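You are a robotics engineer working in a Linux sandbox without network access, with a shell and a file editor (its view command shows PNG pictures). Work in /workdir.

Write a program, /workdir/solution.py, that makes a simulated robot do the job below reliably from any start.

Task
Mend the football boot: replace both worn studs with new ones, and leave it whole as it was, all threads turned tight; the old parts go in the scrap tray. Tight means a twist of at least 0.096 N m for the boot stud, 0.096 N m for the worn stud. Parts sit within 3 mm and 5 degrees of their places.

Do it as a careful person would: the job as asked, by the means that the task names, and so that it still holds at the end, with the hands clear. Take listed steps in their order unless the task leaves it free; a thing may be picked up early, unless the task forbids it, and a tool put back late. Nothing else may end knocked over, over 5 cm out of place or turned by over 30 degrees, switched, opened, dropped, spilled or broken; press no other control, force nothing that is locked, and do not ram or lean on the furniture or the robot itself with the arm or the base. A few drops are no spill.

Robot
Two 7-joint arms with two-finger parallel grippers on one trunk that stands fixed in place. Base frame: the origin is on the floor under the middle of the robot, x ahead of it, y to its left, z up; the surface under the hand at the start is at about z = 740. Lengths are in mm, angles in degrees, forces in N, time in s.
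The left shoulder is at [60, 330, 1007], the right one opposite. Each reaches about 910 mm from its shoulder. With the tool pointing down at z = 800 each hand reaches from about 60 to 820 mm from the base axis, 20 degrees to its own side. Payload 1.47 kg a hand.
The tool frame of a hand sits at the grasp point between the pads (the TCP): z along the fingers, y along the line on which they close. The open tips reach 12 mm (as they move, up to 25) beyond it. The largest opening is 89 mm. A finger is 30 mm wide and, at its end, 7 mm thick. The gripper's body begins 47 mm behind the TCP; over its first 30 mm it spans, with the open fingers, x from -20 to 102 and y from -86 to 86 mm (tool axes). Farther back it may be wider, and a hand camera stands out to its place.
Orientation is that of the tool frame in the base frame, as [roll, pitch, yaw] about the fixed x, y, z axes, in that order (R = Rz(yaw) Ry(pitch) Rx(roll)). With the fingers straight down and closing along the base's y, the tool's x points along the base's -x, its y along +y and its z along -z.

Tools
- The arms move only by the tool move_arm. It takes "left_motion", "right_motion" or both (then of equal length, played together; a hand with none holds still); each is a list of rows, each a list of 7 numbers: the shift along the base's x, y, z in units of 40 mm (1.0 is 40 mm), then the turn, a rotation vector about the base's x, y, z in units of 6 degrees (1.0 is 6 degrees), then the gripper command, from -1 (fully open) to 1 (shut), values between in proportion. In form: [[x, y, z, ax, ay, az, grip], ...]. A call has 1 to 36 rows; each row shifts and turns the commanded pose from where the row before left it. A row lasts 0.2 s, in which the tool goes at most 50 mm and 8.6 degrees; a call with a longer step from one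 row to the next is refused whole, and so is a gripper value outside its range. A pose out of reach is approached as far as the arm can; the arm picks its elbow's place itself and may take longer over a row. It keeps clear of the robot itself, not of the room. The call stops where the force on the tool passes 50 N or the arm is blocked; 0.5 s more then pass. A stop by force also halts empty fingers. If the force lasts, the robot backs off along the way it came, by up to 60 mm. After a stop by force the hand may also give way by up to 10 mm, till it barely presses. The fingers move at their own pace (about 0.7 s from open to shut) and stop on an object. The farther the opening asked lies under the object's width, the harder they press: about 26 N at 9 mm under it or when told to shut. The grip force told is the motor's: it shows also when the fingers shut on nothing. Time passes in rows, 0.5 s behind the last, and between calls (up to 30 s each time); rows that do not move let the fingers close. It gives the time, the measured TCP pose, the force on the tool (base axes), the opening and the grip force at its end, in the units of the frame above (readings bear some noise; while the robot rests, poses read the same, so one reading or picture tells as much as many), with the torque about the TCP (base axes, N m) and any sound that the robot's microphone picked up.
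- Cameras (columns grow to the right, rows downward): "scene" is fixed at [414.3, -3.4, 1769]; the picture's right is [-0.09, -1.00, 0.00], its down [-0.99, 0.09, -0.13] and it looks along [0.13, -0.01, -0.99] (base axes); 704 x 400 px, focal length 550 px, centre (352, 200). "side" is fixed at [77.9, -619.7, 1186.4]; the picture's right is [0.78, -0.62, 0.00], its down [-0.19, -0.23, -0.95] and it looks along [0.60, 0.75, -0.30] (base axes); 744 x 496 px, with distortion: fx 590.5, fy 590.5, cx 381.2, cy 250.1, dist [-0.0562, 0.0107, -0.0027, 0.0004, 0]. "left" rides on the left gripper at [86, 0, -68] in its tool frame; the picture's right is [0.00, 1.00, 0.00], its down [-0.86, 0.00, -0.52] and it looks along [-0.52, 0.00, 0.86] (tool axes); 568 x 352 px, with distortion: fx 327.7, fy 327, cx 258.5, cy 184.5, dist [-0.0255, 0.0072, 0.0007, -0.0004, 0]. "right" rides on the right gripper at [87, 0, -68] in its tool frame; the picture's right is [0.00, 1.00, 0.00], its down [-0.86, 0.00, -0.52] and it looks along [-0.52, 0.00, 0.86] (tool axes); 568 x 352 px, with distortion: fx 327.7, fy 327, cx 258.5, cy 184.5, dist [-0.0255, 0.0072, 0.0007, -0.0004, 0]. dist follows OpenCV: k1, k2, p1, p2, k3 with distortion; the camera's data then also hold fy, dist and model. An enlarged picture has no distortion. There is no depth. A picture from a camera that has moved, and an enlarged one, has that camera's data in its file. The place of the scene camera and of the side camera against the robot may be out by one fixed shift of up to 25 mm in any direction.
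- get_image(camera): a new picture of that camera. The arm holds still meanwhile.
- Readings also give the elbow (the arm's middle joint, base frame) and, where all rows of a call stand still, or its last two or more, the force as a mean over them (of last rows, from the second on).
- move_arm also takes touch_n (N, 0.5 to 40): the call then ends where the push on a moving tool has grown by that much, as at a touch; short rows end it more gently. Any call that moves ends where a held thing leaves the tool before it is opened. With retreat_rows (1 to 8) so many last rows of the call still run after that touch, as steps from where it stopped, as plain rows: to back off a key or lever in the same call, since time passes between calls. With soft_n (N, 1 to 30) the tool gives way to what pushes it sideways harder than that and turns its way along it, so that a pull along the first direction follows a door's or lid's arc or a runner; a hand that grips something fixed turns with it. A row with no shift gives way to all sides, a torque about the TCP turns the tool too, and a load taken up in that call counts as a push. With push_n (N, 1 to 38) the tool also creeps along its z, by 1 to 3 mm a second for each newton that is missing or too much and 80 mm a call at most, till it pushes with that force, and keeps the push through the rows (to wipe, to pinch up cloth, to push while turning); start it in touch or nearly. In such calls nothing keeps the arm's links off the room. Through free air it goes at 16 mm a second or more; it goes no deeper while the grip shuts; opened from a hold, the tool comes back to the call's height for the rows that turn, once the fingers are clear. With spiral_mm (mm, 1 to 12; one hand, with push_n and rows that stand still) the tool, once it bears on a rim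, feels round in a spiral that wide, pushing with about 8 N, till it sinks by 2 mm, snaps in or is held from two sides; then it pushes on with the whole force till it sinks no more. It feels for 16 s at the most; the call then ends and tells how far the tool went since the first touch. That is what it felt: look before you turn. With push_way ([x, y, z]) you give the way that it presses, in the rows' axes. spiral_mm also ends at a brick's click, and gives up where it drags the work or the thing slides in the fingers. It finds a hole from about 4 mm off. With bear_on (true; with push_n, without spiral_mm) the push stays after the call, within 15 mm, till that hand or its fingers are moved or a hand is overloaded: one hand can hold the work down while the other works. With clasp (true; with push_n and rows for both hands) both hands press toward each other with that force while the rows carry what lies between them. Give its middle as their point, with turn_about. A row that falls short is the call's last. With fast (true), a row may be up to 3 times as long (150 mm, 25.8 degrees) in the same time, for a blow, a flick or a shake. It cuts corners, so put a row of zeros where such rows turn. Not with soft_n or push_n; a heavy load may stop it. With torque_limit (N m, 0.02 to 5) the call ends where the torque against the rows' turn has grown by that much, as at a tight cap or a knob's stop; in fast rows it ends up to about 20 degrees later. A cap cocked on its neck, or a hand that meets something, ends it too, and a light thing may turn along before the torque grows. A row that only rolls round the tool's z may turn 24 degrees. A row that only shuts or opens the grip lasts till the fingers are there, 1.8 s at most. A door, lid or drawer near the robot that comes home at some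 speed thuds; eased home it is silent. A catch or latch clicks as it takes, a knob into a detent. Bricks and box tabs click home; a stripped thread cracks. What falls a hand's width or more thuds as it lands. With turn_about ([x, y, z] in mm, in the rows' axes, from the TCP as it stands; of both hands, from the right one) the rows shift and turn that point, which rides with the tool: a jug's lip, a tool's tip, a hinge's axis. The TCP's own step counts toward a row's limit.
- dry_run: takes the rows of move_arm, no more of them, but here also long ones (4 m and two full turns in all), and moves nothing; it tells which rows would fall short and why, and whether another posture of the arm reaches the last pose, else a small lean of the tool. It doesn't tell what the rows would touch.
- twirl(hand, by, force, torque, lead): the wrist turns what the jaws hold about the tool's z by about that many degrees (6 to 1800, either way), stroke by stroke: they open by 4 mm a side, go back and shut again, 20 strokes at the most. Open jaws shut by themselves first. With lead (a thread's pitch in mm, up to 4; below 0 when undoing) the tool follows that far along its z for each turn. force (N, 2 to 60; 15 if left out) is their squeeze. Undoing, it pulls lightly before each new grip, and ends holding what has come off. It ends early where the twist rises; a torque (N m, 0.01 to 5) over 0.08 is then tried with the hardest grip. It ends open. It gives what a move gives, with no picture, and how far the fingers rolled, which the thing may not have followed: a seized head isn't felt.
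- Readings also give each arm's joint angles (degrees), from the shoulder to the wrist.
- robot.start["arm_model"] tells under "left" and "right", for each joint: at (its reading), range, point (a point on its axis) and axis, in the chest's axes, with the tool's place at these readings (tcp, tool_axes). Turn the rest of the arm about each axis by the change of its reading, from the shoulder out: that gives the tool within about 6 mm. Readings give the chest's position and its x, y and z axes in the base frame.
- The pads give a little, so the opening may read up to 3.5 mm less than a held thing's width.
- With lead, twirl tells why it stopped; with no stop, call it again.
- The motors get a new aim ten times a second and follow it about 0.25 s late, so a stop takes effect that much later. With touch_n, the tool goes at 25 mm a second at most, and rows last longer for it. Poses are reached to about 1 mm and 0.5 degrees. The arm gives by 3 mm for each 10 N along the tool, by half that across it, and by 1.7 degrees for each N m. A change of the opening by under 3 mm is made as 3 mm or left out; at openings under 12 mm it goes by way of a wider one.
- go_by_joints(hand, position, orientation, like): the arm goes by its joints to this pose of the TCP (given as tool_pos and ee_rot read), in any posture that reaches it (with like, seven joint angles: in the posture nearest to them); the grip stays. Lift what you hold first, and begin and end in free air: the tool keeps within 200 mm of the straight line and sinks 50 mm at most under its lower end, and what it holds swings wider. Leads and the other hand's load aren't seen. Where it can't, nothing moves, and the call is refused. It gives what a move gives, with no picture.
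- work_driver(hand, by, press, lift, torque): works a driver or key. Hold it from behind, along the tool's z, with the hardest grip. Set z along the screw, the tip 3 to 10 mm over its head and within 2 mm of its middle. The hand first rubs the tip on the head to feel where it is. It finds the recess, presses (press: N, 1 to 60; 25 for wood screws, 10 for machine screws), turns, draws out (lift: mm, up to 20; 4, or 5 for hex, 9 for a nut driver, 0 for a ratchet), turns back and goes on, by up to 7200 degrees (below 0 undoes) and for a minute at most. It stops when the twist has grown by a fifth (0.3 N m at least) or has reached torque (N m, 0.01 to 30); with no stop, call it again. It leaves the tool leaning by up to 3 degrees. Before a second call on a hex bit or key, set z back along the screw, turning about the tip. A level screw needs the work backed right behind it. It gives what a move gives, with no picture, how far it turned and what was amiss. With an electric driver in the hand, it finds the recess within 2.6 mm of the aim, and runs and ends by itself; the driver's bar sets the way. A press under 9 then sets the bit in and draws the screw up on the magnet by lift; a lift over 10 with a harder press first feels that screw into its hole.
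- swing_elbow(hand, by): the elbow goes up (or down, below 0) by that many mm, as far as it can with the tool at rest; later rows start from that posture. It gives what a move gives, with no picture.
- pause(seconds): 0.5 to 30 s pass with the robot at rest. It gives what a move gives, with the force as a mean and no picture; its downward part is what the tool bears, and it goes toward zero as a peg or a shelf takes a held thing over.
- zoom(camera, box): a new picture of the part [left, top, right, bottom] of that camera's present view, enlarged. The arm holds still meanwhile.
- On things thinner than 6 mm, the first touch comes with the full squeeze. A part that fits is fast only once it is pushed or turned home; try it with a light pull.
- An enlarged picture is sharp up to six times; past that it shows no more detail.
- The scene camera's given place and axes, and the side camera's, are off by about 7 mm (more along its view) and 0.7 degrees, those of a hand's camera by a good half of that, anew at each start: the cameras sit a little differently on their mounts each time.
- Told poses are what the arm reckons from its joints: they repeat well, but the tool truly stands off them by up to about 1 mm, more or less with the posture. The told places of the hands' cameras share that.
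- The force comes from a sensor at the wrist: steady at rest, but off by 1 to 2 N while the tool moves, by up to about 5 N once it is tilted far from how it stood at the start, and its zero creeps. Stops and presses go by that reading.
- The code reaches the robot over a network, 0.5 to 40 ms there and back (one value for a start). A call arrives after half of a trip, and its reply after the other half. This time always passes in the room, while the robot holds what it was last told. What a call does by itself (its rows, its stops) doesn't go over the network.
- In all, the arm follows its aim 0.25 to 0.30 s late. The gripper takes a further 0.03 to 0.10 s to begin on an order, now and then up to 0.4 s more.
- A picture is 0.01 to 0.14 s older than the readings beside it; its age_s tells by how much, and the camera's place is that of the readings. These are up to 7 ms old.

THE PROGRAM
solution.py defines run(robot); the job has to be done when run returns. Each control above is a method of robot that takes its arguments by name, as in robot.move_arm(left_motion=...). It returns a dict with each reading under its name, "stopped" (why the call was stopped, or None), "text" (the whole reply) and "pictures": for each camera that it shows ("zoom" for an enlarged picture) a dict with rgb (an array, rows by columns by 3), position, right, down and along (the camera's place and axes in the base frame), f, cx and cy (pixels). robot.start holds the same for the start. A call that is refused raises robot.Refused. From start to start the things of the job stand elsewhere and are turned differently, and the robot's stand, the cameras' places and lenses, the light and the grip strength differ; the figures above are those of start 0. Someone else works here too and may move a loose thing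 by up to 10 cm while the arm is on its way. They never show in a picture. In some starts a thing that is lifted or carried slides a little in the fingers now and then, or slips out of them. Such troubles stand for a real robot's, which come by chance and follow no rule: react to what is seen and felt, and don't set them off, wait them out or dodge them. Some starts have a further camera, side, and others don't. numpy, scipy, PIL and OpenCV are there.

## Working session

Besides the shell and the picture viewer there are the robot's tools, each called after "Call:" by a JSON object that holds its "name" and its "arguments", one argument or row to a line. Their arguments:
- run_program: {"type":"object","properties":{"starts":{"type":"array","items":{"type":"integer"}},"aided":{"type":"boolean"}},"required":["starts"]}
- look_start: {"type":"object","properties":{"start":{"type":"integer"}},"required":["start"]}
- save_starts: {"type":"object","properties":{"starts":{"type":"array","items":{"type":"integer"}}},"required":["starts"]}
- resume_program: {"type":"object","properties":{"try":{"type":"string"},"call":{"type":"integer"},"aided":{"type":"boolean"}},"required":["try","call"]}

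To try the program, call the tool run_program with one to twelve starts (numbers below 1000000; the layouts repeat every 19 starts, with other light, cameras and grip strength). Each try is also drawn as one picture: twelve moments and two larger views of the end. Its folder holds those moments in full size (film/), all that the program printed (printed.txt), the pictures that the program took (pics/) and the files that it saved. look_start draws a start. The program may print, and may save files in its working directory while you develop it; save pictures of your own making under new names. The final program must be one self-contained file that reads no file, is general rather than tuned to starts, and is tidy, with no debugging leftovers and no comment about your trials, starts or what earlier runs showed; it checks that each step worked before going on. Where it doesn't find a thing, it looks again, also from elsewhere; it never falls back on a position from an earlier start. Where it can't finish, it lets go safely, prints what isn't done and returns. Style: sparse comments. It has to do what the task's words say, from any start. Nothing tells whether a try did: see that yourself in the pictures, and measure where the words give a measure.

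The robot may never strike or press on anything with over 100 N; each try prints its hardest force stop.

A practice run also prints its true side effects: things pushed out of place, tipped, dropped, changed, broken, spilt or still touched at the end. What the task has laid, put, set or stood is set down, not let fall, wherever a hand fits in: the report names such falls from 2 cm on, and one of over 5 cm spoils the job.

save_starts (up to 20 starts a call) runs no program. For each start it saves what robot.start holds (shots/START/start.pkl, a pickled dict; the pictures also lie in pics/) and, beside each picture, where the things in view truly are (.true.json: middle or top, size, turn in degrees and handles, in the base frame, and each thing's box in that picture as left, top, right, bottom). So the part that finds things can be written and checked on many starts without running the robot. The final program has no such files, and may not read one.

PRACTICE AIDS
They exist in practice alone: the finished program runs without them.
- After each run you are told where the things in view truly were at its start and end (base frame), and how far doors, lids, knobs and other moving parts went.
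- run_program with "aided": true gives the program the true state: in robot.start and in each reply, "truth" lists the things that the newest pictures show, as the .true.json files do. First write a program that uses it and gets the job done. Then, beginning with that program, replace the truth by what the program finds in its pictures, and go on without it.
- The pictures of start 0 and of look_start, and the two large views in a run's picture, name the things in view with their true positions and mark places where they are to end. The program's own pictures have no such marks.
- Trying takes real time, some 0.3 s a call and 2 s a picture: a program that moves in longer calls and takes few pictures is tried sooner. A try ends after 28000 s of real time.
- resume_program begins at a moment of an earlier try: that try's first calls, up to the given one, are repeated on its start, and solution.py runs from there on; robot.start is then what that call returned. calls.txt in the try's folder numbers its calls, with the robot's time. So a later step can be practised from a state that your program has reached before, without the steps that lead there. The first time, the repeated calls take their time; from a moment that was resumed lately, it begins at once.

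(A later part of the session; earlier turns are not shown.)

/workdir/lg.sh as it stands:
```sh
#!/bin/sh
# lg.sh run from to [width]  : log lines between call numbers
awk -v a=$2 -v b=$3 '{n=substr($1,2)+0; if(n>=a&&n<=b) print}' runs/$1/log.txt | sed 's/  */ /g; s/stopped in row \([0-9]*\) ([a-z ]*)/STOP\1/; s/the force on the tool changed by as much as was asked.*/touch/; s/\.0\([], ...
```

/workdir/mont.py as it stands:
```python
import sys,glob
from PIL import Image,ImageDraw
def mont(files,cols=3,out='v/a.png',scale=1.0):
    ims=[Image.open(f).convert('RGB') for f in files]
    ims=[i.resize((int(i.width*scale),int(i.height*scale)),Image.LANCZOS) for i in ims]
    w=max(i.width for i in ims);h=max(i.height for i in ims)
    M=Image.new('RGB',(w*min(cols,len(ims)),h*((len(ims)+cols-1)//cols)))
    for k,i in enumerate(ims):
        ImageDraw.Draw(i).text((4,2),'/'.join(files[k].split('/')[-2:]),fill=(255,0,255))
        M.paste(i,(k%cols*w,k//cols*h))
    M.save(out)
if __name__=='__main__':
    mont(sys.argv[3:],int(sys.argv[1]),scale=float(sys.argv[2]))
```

Call:
{"name": "run_program", "arguments": {
  "starts": [22,25,26,29,33,35,36,38,39,42,47,56]
}}

```text
start 22: the program ran to its end; ended at 1154 s after 392 calls; force stops 0; side effects: none; picture: runs/020_start22/film.png
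truly, at the start (base frame, mm): boot stud middle [628.0, -230.0, 764.0], turned 90.0 degrees; boot stud middle [679.0, 98.0, 899.0], turned -90.0 degrees; boot stud middle [627.0, -27.0, 899.0], turned -90.0 degrees; boot stud middle [728.0, -197.0, 751.0], turned -164.0 degrees; boot stud middle [634.0, -83.0, 899.0], turned -90.0 degrees; boot stud middle [690.0, -83.0, 899.0], turned -90.0 degrees; worn stud middle [636.0, 98.0, 896.0], turned -90.0 degrees; worn stud middle [689.0, -27.0, 896.0], turned -90.0 degrees; scrap tray top [722.0, 261.0, 744.0], turned -94.0 degrees; football boot middle [658.0, 1.0, 816.0], turned -90.0 degrees
truly, at the end (base frame, mm): boot stud middle [690.0, -27.0, 899.0], turned -151.0 degrees; boot stud middle [679.0, 98.0, 899.0], turned -90.0 degrees; boot stud middle [628.0, -27.0, 899.0], turned -90.0 degrees; boot stud middle [636.0, 98.0, 899.0], turned -74.0 degrees; boot stud middle [635.0, -83.0, 899.0], turned -90.0 degrees; boot stud middle [691.0, -83.0, 899.0], turned -90.0 degrees; worn stud middle [705.0, 262.0, 753.0], turned 74.0 degrees; worn stud middle [739.0, 267.0, 752.0], turned 63.0 degrees; scrap tray top [722.0, 260.0, 744.0], turned -95.0 degrees; stud block middle [658.0, -230.0, 749.0], turned -90.0 degrees; scrap tray middle [722.0, 260.0, 752.0], turned -95.0 degrees; football boot middle [658.0, 1.0, 816.0], turned -90.0 degrees
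Setback: a stud slipped from the left hand
Setback: a stud slipped from the right hand
Setback: a stud slipped from the left hand
Both studs are replaced and tight; the worn ones lie in the tray.

start 25: the program ran to its end; ended at 1052 s after 306 calls; force stops 0; side effects: none; picture: runs/020_start25/film.png
truly, at the start (base frame, mm): boot stud middle [638.0, -243.0, 749.0], turned -155.0 degrees; boot stud middle [679.0, 148.0, 899.0], turned -90.0 degrees; boot stud middle [627.0, 23.0, 899.0], turned -90.0 degrees; boot stud middle [688.0, -184.0, 764.0], turned 91.0 degrees; boot stud middle [634.0, -33.0, 899.0], turned -90.0 degrees; boot stud middle [690.0, -33.0, 899.0], turned -90.0 degrees; worn stud middle [636.0, 148.0, 896.0], turned -90.0 degrees; worn stud middle [689.0, 23.0, 896.0], turned -90.0 degrees; scrap tray top [634.0, 314.0, 744.0], turned -109.0 degrees
truly, at the end (base frame, mm): boot stud middle [636.0, 148.0, 899.0], turned -94.0 degrees; boot stud middle [679.0, 148.0, 899.0], turned -90.0 degrees; boot stud middle [627.0, 23.0, 899.0], turned -90.0 degrees; boot stud middle [689.0, 23.0, 899.0], turned -61.0 degrees; boot stud middle [634.0, -33.0, 899.0], turned -90.0 degrees; boot stud middle [690.0, -33.0, 899.0], turned -90.0 degrees; worn stud middle [619.0, 318.0, 753.0], turned 49.0 degrees; worn stud middle [655.0, 305.0, 753.0], turned -140.0 degrees; scrap tray top [634.0, 314.0, 744.0], turned -109.0 degrees; scrap tray middle [634.0, 314.0, 752.0], turned -109.0 degrees; stud block middle [658.0, -185.0, 749.0], turned -89.0 degrees; football boot middle [658.0, 51.0, 816.0], turned -90.0 degrees
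Setback: a stud slipped from the right hand
Both studs are replaced and tight; the worn ones lie in the tray.

start 26: the program ran to its end; ended at 999 s after 266 calls; force stops 0; side effects: none; picture: runs/020_start26/film.png
truly, at the start (base frame, mm): boot stud middle [540.0, -193.0, 749.0], turned 90.0 degrees; boot stud middle [679.0, 148.0, 899.0], turned -90.0 degrees; boot stud middle [627.0, 23.0, 899.0], turned -90.0 degrees; boot stud middle [682.0, -201.0, 764.0], turned 84.0 degrees; boot stud middle [634.0, -33.0, 899.0], turned -90.0 degrees; boot stud middle [690.0, -33.0, 899.0], turned -90.0 degrees; worn stud middle [636.0, 148.0, 896.0], turned -90.0 degrees; worn stud middle [689.0, 23.0, 896.0], turned -90.0 degrees; scrap tray top [695.0, 310.0, 744.0], turned -116.0 degrees; football boot middle [658.0, 51.0, 816.0], turned -90.0 degrees
truly, at the end (base frame, mm): boot stud middle [636.0, 148.0, 899.0], turned 124.0 degrees; boot stud middle [679.0, 148.0, 899.0], turned -90.0 degrees; boot stud middle [627.0, 23.0, 899.0], turned -90.0 degrees; boot stud middle [689.0, 23.0, 899.0], turned -59.0 degrees; boot stud middle [634.0, -33.0, 899.0], turned -90.0 degrees; boot stud middle [690.0, -33.0, 899.0], turned -90.0 degrees; worn stud middle [722.0, 303.0, 753.0], turned -150.0 degrees; worn stud middle [677.0, 318.0, 753.0], turned -149.0 degrees; scrap tray top [696.0, 310.0, 744.0], turned -116.0 degrees; stud block middle [652.0, -197.0, 749.0], turned -96.0 degrees; football boot middle [658.0, 51.0, 816.0], turned -90.0 degrees; scrap tray middle [696.0, 310.0, 752.0], turned -116.0 degrees
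Both studs are replaced and tight; the worn ones lie in the tray.

start 29: the program ran to its end; ended at 972 s after 273 calls; force stops 0; side effects: none; picture: runs/020_start29/film.png
truly, at the start (base frame, mm): boot stud middle [499.0, -252.0, 749.0], turned -90.0 degrees; boot stud middle [629.0, 98.0, 899.0], turned -90.0 degrees; boot stud middle [577.0, -27.0, 899.0], turned -90.0 degrees; boot stud middle [638.0, -237.0, 764.0], turned 100.0 degrees; boot stud middle [584.0, -83.0, 899.0], turned -90.0 degrees; boot stud middle [640.0, -83.0, 899.0], turned -90.0 degrees; worn stud middle [586.0, 98.0, 896.0], turned -90.0 degrees; worn stud middle [639.0, -27.0, 896.0], turned -90.0 degrees; scrap tray top [607.0, 263.0, 744.0], turned -95.0 degrees; football boot middle [608.0, 1.0, 816.0], turned -90.0 degrees
truly, at the end (base frame, mm): boot stud middle [586.0, 98.0, 899.0], turned -1.0 degrees; boot stud middle [629.0, 98.0, 899.0], turned -90.0 degrees; boot stud middle [577.0, -27.0, 899.0], turned -90.0 degrees; boot stud middle [639.0, -27.0, 899.0], turned -163.0 degrees; boot stud middle [584.0, -83.0, 899.0], turned -90.0 degrees; boot stud middle [640.0, -83.0, 899.0], turned -90.0 degrees; worn stud middle [589.0, 263.0, 753.0], turned 58.0 degrees; worn stud middle [629.0, 261.0, 753.0], turned -109.0 degrees; scrap tray top [609.0, 263.0, 744.0], turned -95.0 degrees; stud block middle [609.0, -242.0, 749.0], turned -80.0 degrees; scrap tray middle [609.0, 263.0, 752.0], turned -95.0 degrees; football boot middle [608.0, 1.0, 816.0], turned -90.0 degrees
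Both studs are replaced and tight; the worn ones lie in the tray.

start 33: the program ran to its end; ended at 268 s after 192 calls; force stops 0; side effects: none; picture: runs/020_start33/film.png
truly, at the start (base frame, mm): boot stud middle [512.0, -216.0, 749.0], turned 82.0 degrees; boot stud middle [629.0, 148.0, 899.0], turned -90.0 degrees; boot stud middle [577.0, 23.0, 899.0], turned -90.0 degrees; boot stud middle [628.0, -178.0, 764.0], turned 94.0 degrees; boot stud middle [584.0, -33.0, 899.0], turned -90.0 degrees; boot stud middle [640.0, -33.0, 899.0], turned -90.0 degrees; worn stud middle [586.0, 148.0, 896.0], turned -90.0 degrees; worn stud middle [639.0, 23.0, 896.0], turned -90.0 degrees; scrap tray top [600.0, 339.0, 744.0], turned -82.0 degrees
truly, at the end (base frame, mm): boot stud middle [512.0, -216.0, 749.0], turned 82.0 degrees; boot stud middle [629.0, 148.0, 899.0], turned -90.0 degrees; boot stud middle [577.0, 23.0, 899.0], turned -90.0 degrees; boot stud middle [628.0, -178.0, 764.0], turned 94.0 degrees; boot stud middle [584.0, -33.0, 899.0], turned -90.0 degrees; boot stud middle [640.0, -33.0, 899.0], turned -90.0 degrees; worn stud middle [586.0, 148.0, 896.0], turned -90.0 degrees; worn stud middle [639.0, 23.0, 896.0], turned -90.0 degrees; scrap tray top [600.0, 339.0, 744.0], turned -82.0 degrees; scrap tray middle [600.0, 339.0, 752.0], turned -82.0 degrees; stud block middle [598.0, -180.0, 749.0], turned -86.0 degrees; football boot middle [608.0, 51.0, 816.0], turned -90.0 degrees
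Setback: the left camera does not see its fingers
Setback: the left camera does not see its fingers
Setback: the left camera does not see its fingers
Setback: the left camera does not see its fingers
Setback: the left camera does not see its fingers
Setback: the left camera does not see its fingers
Setback: the left camera does not see its fingers
Setback: the left camera does not see its fingers
Setback: the left camera does not see its fingers
Setback: the left camera does not see its fingers
Not done: 2 worn studs to scrap, 2 new studs to fit.

start 35: the program ran to its end; ended at 1034 s after 318 calls; force stops 0; side effects: none; picture: runs/020_start35/film.png
truly, at the start (base frame, mm): boot stud middle [620.0, -197.0, 749.0], turned -10.0 degrees; boot stud middle [629.0, 98.0, 899.0], turned -90.0 degrees; boot stud middle [577.0, -27.0, 899.0], turned -90.0 degrees; boot stud middle [656.0, -259.0, 764.0], turned 88.0 degrees; boot stud middle [584.0, -83.0, 899.0], turned -90.0 degrees; boot stud middle [640.0, -83.0, 899.0], turned -90.0 degrees; worn stud middle [586.0, 98.0, 896.0], turned -90.0 degrees; worn stud middle [639.0, -27.0, 896.0], turned -90.0 degrees; scrap tray top [608.0, 211.0, 744.0], turned -85.0 degrees; football boot middle [608.0, 1.0, 816.0], turned -90.0 degrees
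truly, at the end (base frame, mm): boot stud middle [586.0, 98.0, 899.0], turned 1.0 degrees; boot stud middle [629.0, 98.0, 899.0], turned -90.0 degrees; boot stud middle [577.0, -27.0, 899.0], turned -90.0 degrees; boot stud middle [639.0, -27.0, 899.0], turned 180.0 degrees; boot stud middle [584.0, -83.0, 899.0], turned -90.0 degrees; boot stud middle [640.0, -83.0, 899.0], turned -90.0 degrees; worn stud middle [634.0, 218.0, 753.0], turned -102.0 degrees; worn stud middle [589.0, 214.0, 753.0], turned -110.0 degrees; scrap tray top [609.0, 210.0, 744.0], turned -85.0 degrees; stud block middle [626.0, -258.0, 749.0], turned -92.0 degrees; scrap tray middle [609.0, 210.0, 752.0], turned -85.0 degrees; football boot middle [608.0, 1.0, 816.0], turned -90.0 degrees
Both studs are replaced and tight; the worn ones lie in the tray.

start 36: the program ran to its end; ended at 1065 s after 356 calls; force stops 0; side effects: none; picture: runs/020_start36/film.png
truly, at the start (base frame, mm): boot stud middle [575.0, -265.0, 764.0], turned 104.0 degrees; boot stud middle [629.0, 98.0, 899.0], turned -90.0 degrees; boot stud middle [577.0, -27.0, 899.0], turned -90.0 degrees; boot stud middle [569.0, -187.0, 748.0], turned -97.0 degrees; boot stud middle [584.0, -83.0, 899.0], turned -90.0 degrees; boot stud middle [640.0, -83.0, 899.0], turned -90.0 degrees; worn stud middle [586.0, 98.0, 896.0], turned -90.0 degrees; worn stud middle [639.0, -27.0, 896.0], turned -90.0 degrees; scrap tray top [649.0, 251.0, 744.0], turned -64.0 degrees; football boot middle [608.0, 1.0, 816.0], turned -90.0 degrees
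truly, at the end (base frame, mm): boot stud middle [639.0, -27.0, 899.0], turned -164.0 degrees; boot stud middle [629.0, 98.0, 899.0], turned -90.0 degrees; boot stud middle [577.0, -27.0, 899.0], turned -90.0 degrees; boot stud middle [586.0, 98.0, 899.0], turned 102.0 degrees; boot stud middle [584.0, -83.0, 899.0], turned -90.0 degrees; boot stud middle [640.0, -83.0, 899.0], turned -90.0 degrees; worn stud middle [635.0, 237.0, 753.0], turned -102.0 degrees; worn stud middle [672.0, 254.0, 753.0], turned -110.0 degrees; scrap tray top [650.0, 251.0, 744.0], turned -64.0 degrees; stud block middle [604.0, -258.0, 749.0], turned -76.0 degrees; scrap tray middle [650.0, 251.0, 752.0], turned -64.0 degrees; football boot middle [608.0, 1.0, 816.0], turned -90.0 degrees
Both studs are replaced and tight; the worn ones lie in the tray.

start 38: the program ran to its end; ended at 1310 s after 503 calls; force stops 0; side effects: none; picture: runs/020_start38/film.png
truly, at the start (base frame, mm): boot stud middle [647.0, -283.0, 749.0], turned -146.0 degrees; boot stud middle [629.0, 98.0, 899.0], turned -90.0 degrees; boot stud middle [577.0, -27.0, 899.0], turned -90.0 degrees; boot stud middle [638.0, -168.0, 748.0], turned -4.0 degrees; boot stud middle [584.0, -83.0, 899.0], turned -90.0 degrees; boot stud middle [640.0, -83.0, 899.0], turned -90.0 degrees; worn stud middle [586.0, 98.0, 896.0], turned -90.0 degrees; worn stud middle [639.0, -27.0, 896.0], turned -90.0 degrees; scrap tray top [635.0, 245.0, 744.0], turned -120.0 degrees; football boot middle [608.0, 1.0, 816.0], turned -90.0 degrees; stud block middle [619.0, -227.0, 749.0], turned -94.0 degrees
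truly, at the end (base frame, mm): boot stud middle [639.0, -27.0, 899.0], turned -44.0 degrees; boot stud middle [629.0, 98.0, 899.0], turned -90.0 degrees; boot stud middle [577.0, -27.0, 899.0], turned -90.0 degrees; boot stud middle [586.0, 98.0, 899.0], turned 1.0 degrees; boot stud middle [584.0, -83.0, 899.0], turned -90.0 degrees; boot stud middle [640.0, -83.0, 899.0], turned -90.0 degrees; worn stud middle [624.0, 256.0, 753.0], turned 37.0 degrees; worn stud middle [450.0, 61.0, 749.0], turned 11.0 degrees; scrap tray top [637.0, 243.0, 744.0], turned -120.0 degrees; stud block middle [619.0, -227.0, 749.0], turned -94.0 degrees; scrap tray middle [637.0, 243.0, 752.0], turned -120.0 degrees; football boot middle [608.0, 1.0, 816.0], turned -90.0 degrees
Setback: the left hand did not arrive: stopped in row 3 (left hand): the force on the tool changed by as much as was asked; the commanded pose now lies on the row's line, as far along as the tool got
Setback: the left hand did not arrive: stopped in row 3 (left hand): the force on the tool changed by as much as was asked; the commanded pose now lies on the row's line, as far along as the tool got
Setback: the stud is no longer where it was
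Both studs are replaced and tight; the worn ones lie in the tray.

start 39: the program ran to its end; ended at 1205 s after 414 calls; force stops 0; side effects: none; picture: runs/020_start39/film.png
truly, at the start (base frame, mm): boot stud middle [712.0, -246.0, 749.0], turned -73.0 degrees; boot stud middle [679.0, 48.0, 899.0], turned -90.0 degrees; boot stud middle [627.0, -77.0, 899.0], turned -90.0 degrees; boot stud middle [581.0, -288.0, 748.0], turned -119.0 degrees; boot stud middle [634.0, -133.0, 899.0], turned -90.0 degrees; boot stud middle [690.0, -133.0, 899.0], turned -90.0 degrees; worn stud middle [636.0, 48.0, 896.0], turned -90.0 degrees; worn stud middle [689.0, -77.0, 896.0], turned -90.0 degrees; scrap tray top [649.0, 202.0, 744.0], turned -91.0 degrees
truly, at the end (base frame, mm): boot stud middle [637.0, 49.0, 899.0], turned 35.0 degrees; boot stud middle [680.0, 48.0, 899.0], turned -90.0 degrees; boot stud middle [627.0, -76.0, 899.0], turned -90.0 degrees; boot stud middle [689.0, -77.0, 899.0], turned 119.0 degrees; boot stud middle [634.0, -132.0, 899.0], turned -90.0 degrees; boot stud middle [690.0, -133.0, 899.0], turned -90.0 degrees; worn stud middle [621.0, 178.0, 753.0], turned 127.0 degrees; worn stud middle [675.0, 204.0, 753.0], turned -51.0 degrees; scrap tray top [649.0, 202.0, 744.0], turned -91.0 degrees; stud block middle [661.0, -295.0, 749.0], turned -102.0 degrees; scrap tray middle [649.0, 202.0, 752.0], turned -91.0 degrees; football boot middle [658.0, -49.0, 816.0], turned -90.0 degrees
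Both studs are replaced and tight; the worn ones lie in the tray.

start 42: the program ran to its end; ended at 1165 s after 349 calls; force stops 0; side effects: none; picture: runs/020_start42/film.png
truly, at the start (base frame, mm): boot stud middle [587.0, -300.0, 751.0], turned 58.0 degrees; boot stud middle [629.0, 98.0, 899.0], turned -90.0 degrees; boot stud middle [577.0, -27.0, 899.0], turned -90.0 degrees; boot stud middle [629.0, -196.0, 749.0], turned -174.0 degrees; boot stud middle [584.0, -83.0, 899.0], turned -90.0 degrees; boot stud middle [640.0, -83.0, 899.0], turned -90.0 degrees; worn stud middle [586.0, 98.0, 896.0], turned -90.0 degrees; worn stud middle [639.0, -27.0, 896.0], turned -90.0 degrees; scrap tray top [668.0, 209.0, 744.0], turned -92.0 degrees; football boot middle [608.0, 1.0, 816.0], turned -90.0 degrees; stud block middle [600.0, -256.0, 749.0], turned -78.0 degrees
truly, at the end (base frame, mm): boot stud middle [639.0, -27.0, 899.0], turned 133.0 degrees; boot stud middle [629.0, 98.0, 899.0], turned -90.0 degrees; boot stud middle [577.0, -27.0, 899.0], turned -90.0 degrees; boot stud middle [586.0, 98.0, 899.0], turned -165.0 degrees; boot stud middle [584.0, -83.0, 899.0], turned -90.0 degrees; boot stud middle [640.0, -83.0, 899.0], turned -90.0 degrees; worn stud middle [641.0, 210.0, 753.0], turned 58.0 degrees; worn stud middle [694.0, 210.0, 753.0], turned -110.0 degrees; scrap tray top [669.0, 209.0, 744.0], turned -92.0 degrees; stud block middle [600.0, -256.0, 749.0], turned -78.0 degrees; scrap tray middle [669.0, 209.0, 752.0], turned -92.0 degrees; football boot middle [608.0, 1.0, 816.0], turned -90.0 degrees
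Both studs are replaced and tight; the worn ones lie in the tray.

start 47: the program ran to its end; ended at 1127 s after 370 calls; force stops 0; side effects: none; picture: runs/020_start47/film.png
truly, at the start (base frame, mm): boot stud middle [612.0, -284.0, 749.0], turned 2.0 degrees; boot stud middle [629.0, 98.0, 899.0], turned -90.0 degrees; boot stud middle [577.0, -27.0, 899.0], turned -90.0 degrees; boot stud middle [492.0, -190.0, 748.0], turned 125.0 degrees; boot stud middle [584.0, -83.0, 899.0], turned -90.0 degrees; boot stud middle [640.0, -83.0, 899.0], turned -90.0 degrees; worn stud middle [586.0, 98.0, 896.0], turned -90.0 degrees; worn stud middle [639.0, -27.0, 896.0], turned -90.0 degrees; scrap tray top [605.0, 245.0, 744.0], turned -108.0 degrees; football boot middle [608.0, 1.0, 816.0], turned -90.0 degrees; stud block middle [609.0, -228.0, 749.0], turned -88.0 degrees
truly, at the end (base frame, mm): boot stud middle [639.0, -27.0, 899.0], turned 119.0 degrees; boot stud middle [629.0, 98.0, 899.0], turned -90.0 degrees; boot stud middle [577.0, -27.0, 899.0], turned -90.0 degrees; boot stud middle [586.0, 98.0, 899.0], turned -86.0 degrees; boot stud middle [584.0, -83.0, 899.0], turned -90.0 degrees; boot stud middle [640.0, -83.0, 899.0], turned -90.0 degrees; worn stud middle [592.0, 252.0, 753.0], turned -142.0 degrees; worn stud middle [635.0, 241.0, 753.0], turned -150.0 degrees; scrap tray top [607.0, 244.0, 744.0], turned -108.0 degrees; scrap tray middle [607.0, 244.0, 752.0], turned -108.0 degrees; stud block middle [609.0, -228.0, 749.0], turned -88.0 degrees; football boot middle [608.0, 1.0, 816.0], turned -90.0 degrees
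Both studs are replaced and tight; the worn ones lie in the tray.

start 56: the program ran to its end; ended at 1229 s after 444 calls; force stops 0; side effects: none; picture: runs/020_start56/film.png
truly, at the start (base frame, mm): boot stud middle [581.0, -375.0, 749.0], turned -174.0 degrees; boot stud middle [680.0, -2.0, 899.0], turned -90.0 degrees; boot stud middle [627.0, -127.0, 899.0], turned -90.0 degrees; boot stud middle [637.0, -282.0, 749.0], turned -10.0 degrees; boot stud middle [634.0, -183.0, 899.0], turned -90.0 degrees; boot stud middle [690.0, -183.0, 899.0], turned -90.0 degrees; worn stud middle [637.0, -2.0, 896.0], turned -90.0 degrees; worn stud middle [689.0, -127.0, 896.0], turned -90.0 degrees; scrap tray top [660.0, 195.0, 744.0], turned -111.0 degrees
truly, at the end (base frame, mm): boot stud middle [689.0, -127.0, 899.0], turned -47.0 degrees; boot stud middle [679.0, -2.0, 899.0], turned -90.0 degrees; boot stud middle [627.0, -127.0, 899.0], turned -90.0 degrees; boot stud middle [636.0, -2.0, 899.0], turned -1.0 degrees; boot stud middle [634.0, -183.0, 899.0], turned -90.0 degrees; boot stud middle [690.0, -183.0, 899.0], turned -90.0 degrees; worn stud middle [643.0, 203.0, 753.0], turned 59.0 degrees; worn stud middle [680.0, 189.0, 753.0], turned -90.0 degrees; scrap tray top [661.0, 195.0, 744.0], turned -111.0 degrees; football boot middle [658.0, -99.0, 816.0], turned -90.0 degrees; stud block middle [667.0, -337.0, 749.0], turned -98.0 degrees; scrap tray middle [661.0, 195.0, 752.0], turned -111.0 degrees
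Setback: the stud is no longer where it was
Both studs are replaced and tight; the worn ones lie in the tray.
```

```bash
cd /workdir; grep -n "mount" runs/020_start*/log.txt | cut -c1-120 | awk '{print $1,$(NF-1),$NF}' | sed 's/runs.020_start//; s/.log.txt:[0-9]*:\[[0-9]*//' | tr '\n' ';'; echo; ls runs/020_start33/pics | head -20; grep -v "^\[[0-9]* t[0-9]*\]     " runs/020_start38/log.txt | sed -n 1,140p | cut -c1-190 | grep -v "survey\|_block\|_socket"
```

```text
22 q 0.65;22 q 0.65;25 q 0.63;25 q 0.60;26 q 0.66;26 q 0.65;29 q 0.66;29 q 0.54;33 q 0.43;33 q 0.43;33 q 0.44;33 q 0.43;33 q 0.43;33 q 0.44;33 q 0.43;33 q 0.43;33 q 0.44;33 q 0.44;33 q 0.43;33 q 0.44;33 q 0.43;33 q 0.43;33 q 0.44;33 q 0.43;33 q 0.43;33 q 0.44;33 q 0.43;33 q 0.43;33 q 0.44;33 q 0.43;33 q 0.43;33 q 0.43;33 q 0.43;33 q 0.43;33 q 0.43;33 q 0.43;33 q 0.43;33 q 0.44;35 q 0.65;35 q 0.62;36 q 0.57;36 q 0.62;38 q 0.65;38 q 0.63;39 q 0.56;39 q 0.66;42 q 0.59;42 q 0.62;47 q 0.58;47 q 0.62;56 q 0.66;56 q 0.66;
000_left.json
000_left.png
000_right.json
000_right.png
000_scene.json
000_scene.png
000_side.json
000_side.png
003_zoom.json
003_zoom.png
008_zoom.json
008_zoom.png
009_zoom.json
009_zoom.png
010_scene.json
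010_scene.png
016_zoom.json
016_zoom.png
019_zoom.json
019_zoom.png
[8 t6] > calibrate left
[13 t17]   mount [ 81.5  -0.1 -63.8] q 0.65
[14 t18] > calibrate right
[18 t32]   mount [ 85.2   2.5 -64.4] q 0.63
[47 t68]   search o004_worn (640.5 -25.7 892.3|tilt 0.2 hd 89 x -1) m 0.70 near [639.0, -25.0, 900.4] 
[48 t68]   search o006_worn (586.9 98.9 895.0|tilt 0.3 hd -125 x 0) m 0.76 near [586.5, 100.0, 900.4] 
[48 t68] > next_step
[48 t68] > unscrew 0
[53 t73]   search o008_worn (587.6 99.4 892.5|tilt 1.0 hd -119 x 1) m 0.82 near [586.5, 100.0, 900.4] 
[65 t242]   grip o010_grip (-0.4 0.1 21.9|tilt 177.5 hd -19 x -150) -> (-1.7 0.1 23.9|tilt 178.9 hd -24 x -151) m 0.69 
[65 t242] > scrap left
[70 t249] > set_down left
[73 t251]   grip o011_grip (-1.7 0.1 23.9|tilt 178.9 hd -24 x -151) -> (-1.3 0.1 23.7|tilt 179.1 hd -53 x -150) m 0.67 
[92 t279]   search o013_worn (640.8 -25.9 892.4|tilt 0.1 hd 68 x -1) m 0.69 near [639.0, -26.0, 900.4] 
[93 t279]   search o015_new (579.4 101.3 897.3|tilt 3.5 hd 70 x 13) m 0.35 near [586.5, 99.0, 900.4] 
[93 t279] > next_step
[93 t279] > unscrew 3
[97 t283]   search o017_worn (639.8 -25.9 892.4|tilt 0.2 hd -106 x 1) m 0.71 near [639.0, -26.0, 900.4] 
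[109 t454]   grip o019_grip (-1.4 -0.0 21.3|tilt 178.9 hd 26 x -150) -> (-1.2 -0.1 24.0|tilt 178.0 hd 14 x -150) m 0.66 
[109 t454] > scrap left
[112 t458] > set_down left
[115 t460]   grip o020_grip (-1.2 -0.1 24.0|tilt 178.0 hd 14 x -150) -> (-0.4 -0.1 23.5|tilt 179.9 hd 28 x -149) m 0.68 
[116 t462] ! SETBACK in set_down the left hand did not arrive: stopped in row 3 (left hand): the force on the tool changed by as much as was asked; the commanded pose now lies on the row's l
[116 t462] ! SETBACK in scrap the left hand did not arrive: stopped in row 3 (left hand): the force on the tool changed by as much as was asked; the commanded pose now lies on the row's line
[116 t462] ! SETBACK in next_step the left hand did not arrive: stopped in row 3 (left hand): the force on the tool changed by as much as was asked; the commanded pose now lies on the row's 
[117 t464] > put_on_table left
[117 t464] > set_down left
[122 t471]   grip o021_grip (-0.4 -0.1 23.5|tilt 179.9 hd 28 x -149) -> (-0.6 -0.1 23.6|tilt 179.3 hd 15 x -150) m 0.66 
[140 t497]   search o023_new (634.3 -20.0 895.0|tilt 6.7 hd -180 x 31) m 0.37 near [639.0, -25.0, 900.4] 
[141 t497]   search o025_new (580.4 97.4 892.4|tilt 4.2 hd -141 x 19) m 0.37 near [586.5, 100.0, 900.4] 
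[141 t497] > next_step
[141 t497] > fetch_worn
[141 t497] > find_loose 1
[145 t500]   search o027_worn (452.5 62.3 745.0|tilt 1.1 hd -131 x 41) m 0.71 near [452.0, 62.0, 749.0] 
[145 t500]   IDENT l first (452.5 62.3 745.0|tilt 1.1 hd -131 x 41) views [0.71]
[145 t500] > confirm (452.5 62.3 745.0|tilt 1.1 hd -131 x 41)
[147 t503]   search o028_worn (451.0 62.8 744.9|tilt 0.9 hd -140 x 42) m 0.78 near [452.4, 62.2, 749.0] 
[147 t503]   IDENT l known (450.9 62.8 745.2|tilt 1.1 hd -141 x 42) views [0.71, 0.78]
[147 t503]   plan left (450.9 62.7 769.7|tilt 180.0 hd 0 x -168) gap 29 cost 0.2 fits False grip (-0.1 0.0 24.5|tilt 178.9 hd -27 x 150) 0.9s
[147 t503]   plan right (450.9 62.7 769.7|tilt 180.0 hd 0 x 132) gap 29 cost 0.2 fits False grip (-0.0 0.1 24.5|tilt 178.9 hd -87 x 90) 0.7s
[147 t503] > pick_loose left (450.9 62.8 745.2|tilt 1.1 hd -141 x 42)
[147 t503]   plan left (450.9 62.7 769.7|tilt 180.0 hd 0 x -168) gap 29 cost 0.2 fits False grip (-0.1 0.0 24.5|tilt 178.9 hd -27 x 150) 0.9s
[151 t509]   search o029_worn (451.5 61.1 744.8|tilt 0.3 hd -145 x 41) m 0.80 near [451.0, 62.7, 749.0] 
[151 t509]   IDENT l known (451.4 61.1 745.0|tilt 0.5 hd -152 x 41) views [0.71, 0.78, 0.8]
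[151 t509]   plan left (451.3 61.1 769.5|tilt 180.0 hd 0 x -169) gap 29 cost 0.0 fits False grip (-0.0 0.0 24.5|tilt 179.5 hd -16 x 150) 1.2s
[158 t518]   grip o030_grip (-0.2 -0.0 24.2|tilt 179.4 hd 5 x 150) -> (-0.4 -0.1 24.5|tilt 178.8 hd -7 x 151) m 0.69 
[158 t518] > scrap left
[162 t525] > set_down left
[165 t527]   grip o031_grip (-0.4 -0.1 24.5|tilt 178.8 hd -7 x 151) -> (-0.1 0.1 24.4|tilt 178.9 hd -51 x 150) m 0.69 
[166 t530] ! SETBACK in set_down the left hand did not arrive: stopped in row 3 (left hand): the force on the tool changed by as much as was asked; the commanded pose now lies on the row's l
[166 t530] ! SETBACK in scrap the left hand did not arrive: stopped in row 3 (left hand): the force on the tool changed by as much as was asked; the commanded pose now lies on the row's line
[166 t530] ! SETBACK in fetch_worn the left hand did not arrive: stopped in row 3 (left hand): the force on the tool changed by as much as was asked; the commanded pose now lies on the row's
[166 t530] ! SETBACK in next_step the left hand did not arrive: stopped in row 3 (left hand): the force on the tool changed by as much as was asked; the commanded pose now lies on the row's 
[167 t531] > put_on_table left
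[167 t531] > set_down left
[172 t536]   grip o032_grip (-0.1 0.1 24.4|tilt 178.9 hd -51 x 150) -> (-0.6 0.1 24.7|tilt 178.3 hd -39 x 150) m 0.66 
[192 t563]   search o034_new (634.0 -19.6 894.8|tilt 5.2 hd 173 x 34) m 0.35 near [639.0, -25.0, 900.4] 
[193 t563]   search o036_new (580.0 97.9 894.4|tilt 5.3 hd -153 x 22) m 0.37 near [586.5, 100.0, 900.4] 
[193 t563] > next_step
[193 t563] > fetch_worn
[193 t563] > find_loose 1
[197 t566]   search o038_worn (660.7 232.8 745.2|tilt 1.2 hd -155 x 48) m 0.64 near [664.0, 234.0, 749.0] 
[197 t566]   search o039_worn (657.9 232.2 749.1|tilt 0.9 hd -141 x 48) m 0.66 near [661.1, 233.4, 753.0] 
[197 t566]   IDENT l first (657.9 232.2 749.1|tilt 0.9 hd -141 x 48) views [0.66]
[197 t566] > confirm (657.9 232.2 749.1|tilt 0.9 hd -141 x 48)
[199 t572]   search o040_worn (654.2 232.4 749.1|tilt 1.0 hd -55 x 47) m 0.79 near [657.9, 232.2, 753.0] 
[199 t572]   search o041_worn (656.7 221.7 768.3|tilt 1.0 hd -67 x 47) m 0.54 near [660.5, 220.2, 774.0] 
[199 t572]   IDENT l known (654.3 232.3 749.3|tilt 1.1 hd -65 x 47) views [0.66, 0.79]
[199 t572]   plan left (647.7 238.3 773.8|tilt 180.0 hd 0 x -43) gap 29 cost 1.2 fits False grip (8.9 -0.0 24.5|tilt 178.9 hd 23 x -90) 1.3s
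[199 t572]   plan right None 17.5s
[199 t572] > pick_loose left (654.3 232.3 749.3|tilt 1.1 hd -65 x 47)
[199 t572]   plan left (647.7 238.3 773.8|tilt 180.0 hd 0 x -43) gap 29 cost 1.2 fits False grip (8.9 -0.0 24.5|tilt 178.9 hd 23 x -90) 1.3s
[203 t587]   search o042_worn (654.8 231.2 748.9|tilt 1.0 hd -26 x 47) m 0.83 near [654.2, 232.3, 753.0] 
[203 t587]   search o043_worn (664.4 227.4 768.5|tilt 39.0 hd -92 x -88) m 0.43 near [663.5, 223.6, 774.0] 
[203 t587]   IDENT l known (655.0 231.1 749.2|tilt 1.1 hd -32 x 47) views [0.66, 0.79, 0.83]
[203 t587]   plan left (647.7 237.8 773.7|tilt 180.0 hd 0 x -43) gap 29 cost 1.0 fits False grip (9.9 0.0 24.5|tilt 178.9 hd -11 x -90) 0.7s
[210 t596]   grip o044_grip (10.2 0.0 24.2|tilt 178.8 hd -14 x -90) -> (10.8 0.1 24.1|tilt 178.5 hd -37 x -90) m 0.57 
[210 t596] > scrap left
[217 t609] > set_down left
[220 t611]   grip o045_grip (10.8 0.1 24.1|tilt 178.5 hd -37 x -90) -> (10.9 0.1 24.2|tilt 179.5 hd -9 x -91) m 0.63 
[237 t639]   search o047_new (633.4 -19.0 897.2|tilt 7.5 hd -178 x 25) m 0.40 near [639.0, -25.0, 900.4] 
[238 t639]   search o049_new (580.8 98.2 892.2|tilt 5.8 hd -141 x 23) m 0.37 near [586.5, 100.0, 900.4] 
[238 t639] > next_step
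[238 t639] > fetch_new
[238 t639] > find_loose 2
[244 t646]   search o051_new (649.5 -278.2 750.3|tilt 105.2 hd -83 x 98) m 0.63 near [652.0, -288.0, 749.0] 
[244 t646]   IDENT r first (649.5 -278.2 750.3|tilt 105.2 hd -83 x 98) views [0.63]
[245 t646]   search o052_new (639.8 -175.3 748.9|tilt 90.8 hd 87 x -72) m 0.66 near [642.0, -168.0, 749.0] 
[245 t646]   IDENT r first (639.8 -175.3 748.9|tilt 90.8 hd 87 x -72) views [0.66]
[245 t646] > confirm (649.5 -278.2 750.3|tilt 105.2 hd -83 x 98)
[247 t655]   search o053_new (648.5 -276.1 750.6|tilt 105.2 hd -82 x 99) m 0.76 near [650.0, -281.9, 749.0] 
[247 t655]   IDENT r known (648.5 -276.2 750.6|tilt 105.1 hd -82 x 99) views [0.63, 0.76]
[247 t655] > confirm (639.8 -175.3 748.9|tilt 90.8 hd 87 x -72)
[249 t657]   search o054_new (639.1 -172.8 748.3|tilt 89.8 hd 86 x 97) m 0.73 near [640.0, -171.4, 749.0] 
[249 t657]   IDENT r known (639.1 -172.8 748.3|tilt 89.8 hd 86 x 97) views [0.66, 0.73]
[249 t657]   plan left None 2.5s
[249 t657]   plan right (649.6 -283.9 767.6|tilt 180.0 hd 0 x -82) gap 32 cost 10.6 fits False grip (-7.9 -0.0 17.0|tilt 74.9 hd -0 x 179) 4.1s
[249 t657]   plan left None 3.7s
[249 t657]   plan right (650.6 -290.8 767.0|tilt 177.0 hd 98 x -82) gap 32 cost 2.4 fits True grip (-13.9 0.0 17.2|tilt 77.9 hd -0 x 179) 1.9s
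[249 t657]   plan left None 2.4s
[249 t657]   plan right (639.2 -171.5 769.5|tilt 162.0 hd 86 x -94) gap 32 cost 12.7 fits False grip (7.8 0.0 19.8|tilt 72.2 hd -180 x 0) 0.8s
[249 t657]   plan left None 2.7s
[249 t657]   plan right (639.2 -171.5 769.5|tilt 162.0 hd 86 x -94) gap 32 cost 12.7 fits False grip (7.8 0.0 19.8|tilt 72.2 hd -180 x 0) 1.4s
[249 t657] > pick_loose right (648.5 -276.2 750.6|tilt 105.1 hd -82 x 99)
[249 t657]   plan right (650.6 -290.8 767.0|tilt 177.0 hd 98 x -82) gap 32 cost 2.4 fits True grip (-13.9 0.0 17.2|tilt 77.9 hd -0 x 179) 2.7s
[253 t671]   search o055_new (647.2 -275.1 750.5|tilt 105.2 hd -82 x 97) m 0.81 near [649.0, -279.5, 749.0] 
[253 t671]   IDENT r known (647.2 -275.2 750.7|tilt 105.2 hd -82 x 97) views [0.63, 0.76, 0.81]
[253 t671]   plan right (649.3 -289.9 767.1|tilt 177.0 hd 98 x -82) gap 32 cost 2.3 fits True grip (-13.9 0.0 17.2|tilt 77.8 hd 0 x -178) 3.5s
[260 t680]   grip o056_grip (-14.1 -0.0 16.9|tilt 77.9 hd 0 x -178) -> (-13.2 -0.0 16.3|tilt 77.8 hd 0 x -171) m 0.79 
[260 t680] > insert right 0
[268 t693]   MOUTH [586.2 100.7 892.5] near [586.5 100.  892.4]
[270 t695]   grip o059_grip (-13.2 -0.0 16.3|tilt 77.8 hd 0 x -171) -> (-14.0 -0.3 16.9|tilt 77.5 hd 1 x -163) m 0.79 
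```

```bash
cd /workdir && grep "survey" runs/020_start38/log.txt | cut -c1-120; ./lg.sh 020_start38 66 80 150;  ./lg.sh 020_start38 110 117 150; ls runs/020_start38/pics | tr '\n' ' ' | cut -c1-900
```

```text
[8 t6] = survey boot 607 1 0 tray 639 245 -28 block 619 -229 176 card 738 -54 -5
[28 t46] = survey boot 607 3 0 tray 626 241 -115 block 621 -227 176 card 738 -52 -5
[42 t60] = survey boot 608 3 0 tray 625 239 -123 block 621 -228 176 card 739 -52 -5
[85 t268] = survey boot 608 2 0 tray 626 239 -123 block 621 -227 176 card 739 -53 -5
[135 t489] = survey boot 608 3 0 tray 628 239 -115 block 621 -228 176 card 739 -52 -5
[185 t554] = survey boot 608 3 0 tray 627 238 -123 block 621 -228 176 card 739 -52 -5
[232 t629] = survey boot 608 3 0 tray 628 238 -123 block 621 -227 176 card 739 -52 -5
[290 t723] = survey boot 608 2 0 tray 629 239 -115 block 621 -226 176 card 739 -53 -5
[334 t780] = survey boot 607 -0 0 tray 628 238 -119 block 621 -228 176 card 738 -55 -5
[359 t947] = survey boot 608 2 0 tray 645 243 153 block 621 -227 176 card 739 -53 -5
[404 t1016] = survey boot 607 -0 0 tray 644 242 149 block 621 -226 176 card 738 -55 -5
[428 t1054] = survey boot 607 -0 0 tray 645 241 149 block 620 -228 176 card 738 -55 -5
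[484 t1144] = survey boot 607 1 0 tray 644 241 149 block 621 -228 176 card 738 -54 -5
[66 t244] move_ l [586.5,98.7,959.9] e [0,-0.1,-0.1] g 16.8 F [0,0,-0.2] q [36,21,-15,92,6,68,158] 
[67 t246] go_by l [638.5,260,882.8] e [0.3,0.2,0] g 16.8 F [-0.1,-0.1,-0.1] q [9,26,-3,97,2,57,64] [2,0,-3,0,1,0,-1] 
[69 t249] go_by l [651.9,232.3,882.4] e [-0.5,0.1,-0.4] g 16.8 F [-0.1,0.2,-0.3] q [11,29,-2,91,1,59,147] [1,0,-2,0,1,0,-1] 
[70 t249] > set_down left
[71 t250] go_by l [652.5,232.3,830.3] e [-0.1,0.1,0.3] g 16.8 F [-0.6,0,-0.2] q [9,33,1,94,0,52,147] [-1,0,1,0,0,0,0] 
[72 t251] move_ l [652.5,232.3,802.7] e [-0.2,0.2,-0.1] g 16.8 F [0,0.3,0] q [9,36,0,95,0,49,147] 
[73 t251] grip o011_grip (-1.7 0.1 23.9|tilt 178.9 hd -24 x -151) -> (-1.3 0.1 23.7|tilt 179.1 hd -53 x -150) m 0.67 
[74 t253] move_ l [652.9,232.2,782.5] e [0.1,0.1,-0.3] g 16.8 F [0,0.1,0.3] q [9,38,0,95,0,47,147] {'touch_n': 6} 
[75 t255] move_ l [653.5,232,772.3] e [0.7,-0.1,7.5] g 16.8 F [-0.2,0.3,0.6] q [9,39,0,95,0,46,147] {'touch_n': 4} STOP8: touch
[76 t256] move_ l [652.4,231.8,772.1] e [-1.1,-0.2,-0.2] g 30.0 F [-0.2,0.2,-0.1] q [9,39,0,96,0,46,147] 
[77 t258] move_ l [651.5,231.8,801.3] e [-0.9,0,-0.8] g 30.0 F [-0.2,0.1,0.2] q [10,36,0,95,0,49,147] 
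[78 t259] move_ l [650.8,232,829.2] e [-0.7,0.2,-0.8] g 30.0 F [-0.2,0.4,-0.3] q [10,33,0,95,0,52,147] 
[79 t265] go_by l [449.6,170.2,1099.5] e [-0.4,0.2,-0.5] g 30.0 F [0,-0.1,-0.3] q [23,-11,-1,107,0,84,-157] [1,0,-1,0,0,0,0] 
[110 t456] go_by l [655.2,97.9,975.6] e [-0.1,0.4,0] g 16.8 F [-0.7,0,0.7] q [22,35,-1,67,1,78,122] [0,0,-1,0,0,0,0] 
[111 t458] go_by l [614.6,222.9,882.4] e [0,0.1,-0.4] g 16.8 F [-0.3,-0.4,0.5] q [10,23,1,101,0,56,82] [-1,0,1,0,0,0,0] 
[112 t458] > set_down left
[113 t459] go_by l [614.8,222.9,829.5] e [0.1,0.4,-0.5] g 16.8 F [-0.6,-0.2,0.4] q [10,27,1,104,0,49,82] [-1,0,1,0,0,0,0] 
[114 t460] move_ l [614.9,222.9,803.3] e [0.2,0.6,0.5] g 16.8 F [-0.5,-0.4,0.3] q [10,30,1,105,0,45,82] 
[115 t460] grip o020_grip (-1.2 -0.1 24.0|tilt 178.0 hd 14 x -150) -> (-0.4 -0.1 23.5|tilt 179.9 hd 28 x -149) m 0.68 
[116 t462] move_ l [615.5,222.5,790.6] e [0.7,0.4,7.8] g 16.8 F [-0.6,-0.4,1.5] q [10,31,1,105,0,44,82] {'touch_n': 6} STOP3: touch
[116 t462] ! SETBACK in set_down the left hand did not arrive: STOP3: touch
[116 t462] ! SETBACK in scrap the left hand did not arrive: STOP3: touch
[116 t462] ! SETBACK in next_step the left hand did not arrive: STOP3: touch
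[117 t464] move_ l [614.5,222.5,802.6] e [-1,0,0] g 16.8 F [-0.5,-0.5,0.3] q [10,30,1,105,0,45,82] {'touch_n': 10} 
[117 t464] > put_on_table left
[117 t464] > set_down left
000_left.json 000_left.png 000_right.json 000_right.png 000_scene.json 000_scene.png 000_side.json 000_side.png 003_zoom.json 003_zoom.png 007_zoom.json 007_zoom.png 008_zoom.json 008_zoom.png 009_scene.json 009_scene.png 015_zoom.json 015_zoom.png 022_zoom.json 022_zoom.png 027_zoom.json 027_zoom.png 032_zoom.json 032_zoom.png 033_zoom.json 033_zoom.png 034_scene.json 034_scene.png 038_zoom.json 038_zoom.png 043_zoom.json 043_zoom.png 048_zoom.json 048_zoom.png 049_zoom.json 049_zoom.png 050_scene.json 050_scene.png 056_zoom.json 056_zoom.png 057_zoom.json 057_zoom.png 063_zoom.json 063_zoom.png 078_zoom.json 078_zoom.png 081_zoom.json 081_zoom.png 083_zoom.json 083_zoom.png 086_zoom.json 086_zoom.png 094_zoom.json 094_zoom.png 098_zoom.json 098_zoom.png 099_zoom.json 099_zoom.png 100_scene.json 100_scene.png 107_zoom.json 107_zoom.png 108_zoom.json 108_zoom.png 112_zoom.json 112_zoom.p
```

```bash
cd /workdir && python mont.py 3 0.8 runs/020_start33/pics/013_zoom.png runs/020_start33/pics/016_zoom.png runs/020_start33/pics/019_zoom.png runs/020_start38/pics/013_zoom.png runs/020_start29/pics/018_zoom.png runs/020_start33/pics/000_left.png 2>&1 | tail -1; ls runs/020_start33/pics | grep png | head -12;  ls runs/020_start29/pics | grep png | head -12
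```

```text
FileNotFoundError: [Errno 2] No such file or directory: 'runs/020_start33/pics/013_zoom.png'
000_left.png
000_right.png
000_scene.png
000_side.png
003_zoom.png
008_zoom.png
009_zoom.png
010_scene.png
016_zoom.png
019_zoom.png
023_zoom.png
025_zoom.png
000_left.png
000_right.png
000_scene.png
000_side.png
003_zoom.png
007_zoom.png
008_zoom.png
009_scene.png
015_zoom.png
022_zoom.png
027_zoom.png
032_zoom.png
```

```bash
cd /workdir && python mont.py 3 1.0 runs/020_start33/pics/016_zoom.png runs/020_start33/pics/019_zoom.png runs/020_start38/pics/015_zoom.png runs/020_start38/pics/027_zoom.png runs/020_start38/pics/032_zoom.png runs/020_start38/pics/083_zoom.png
```

```text
(no output)
```

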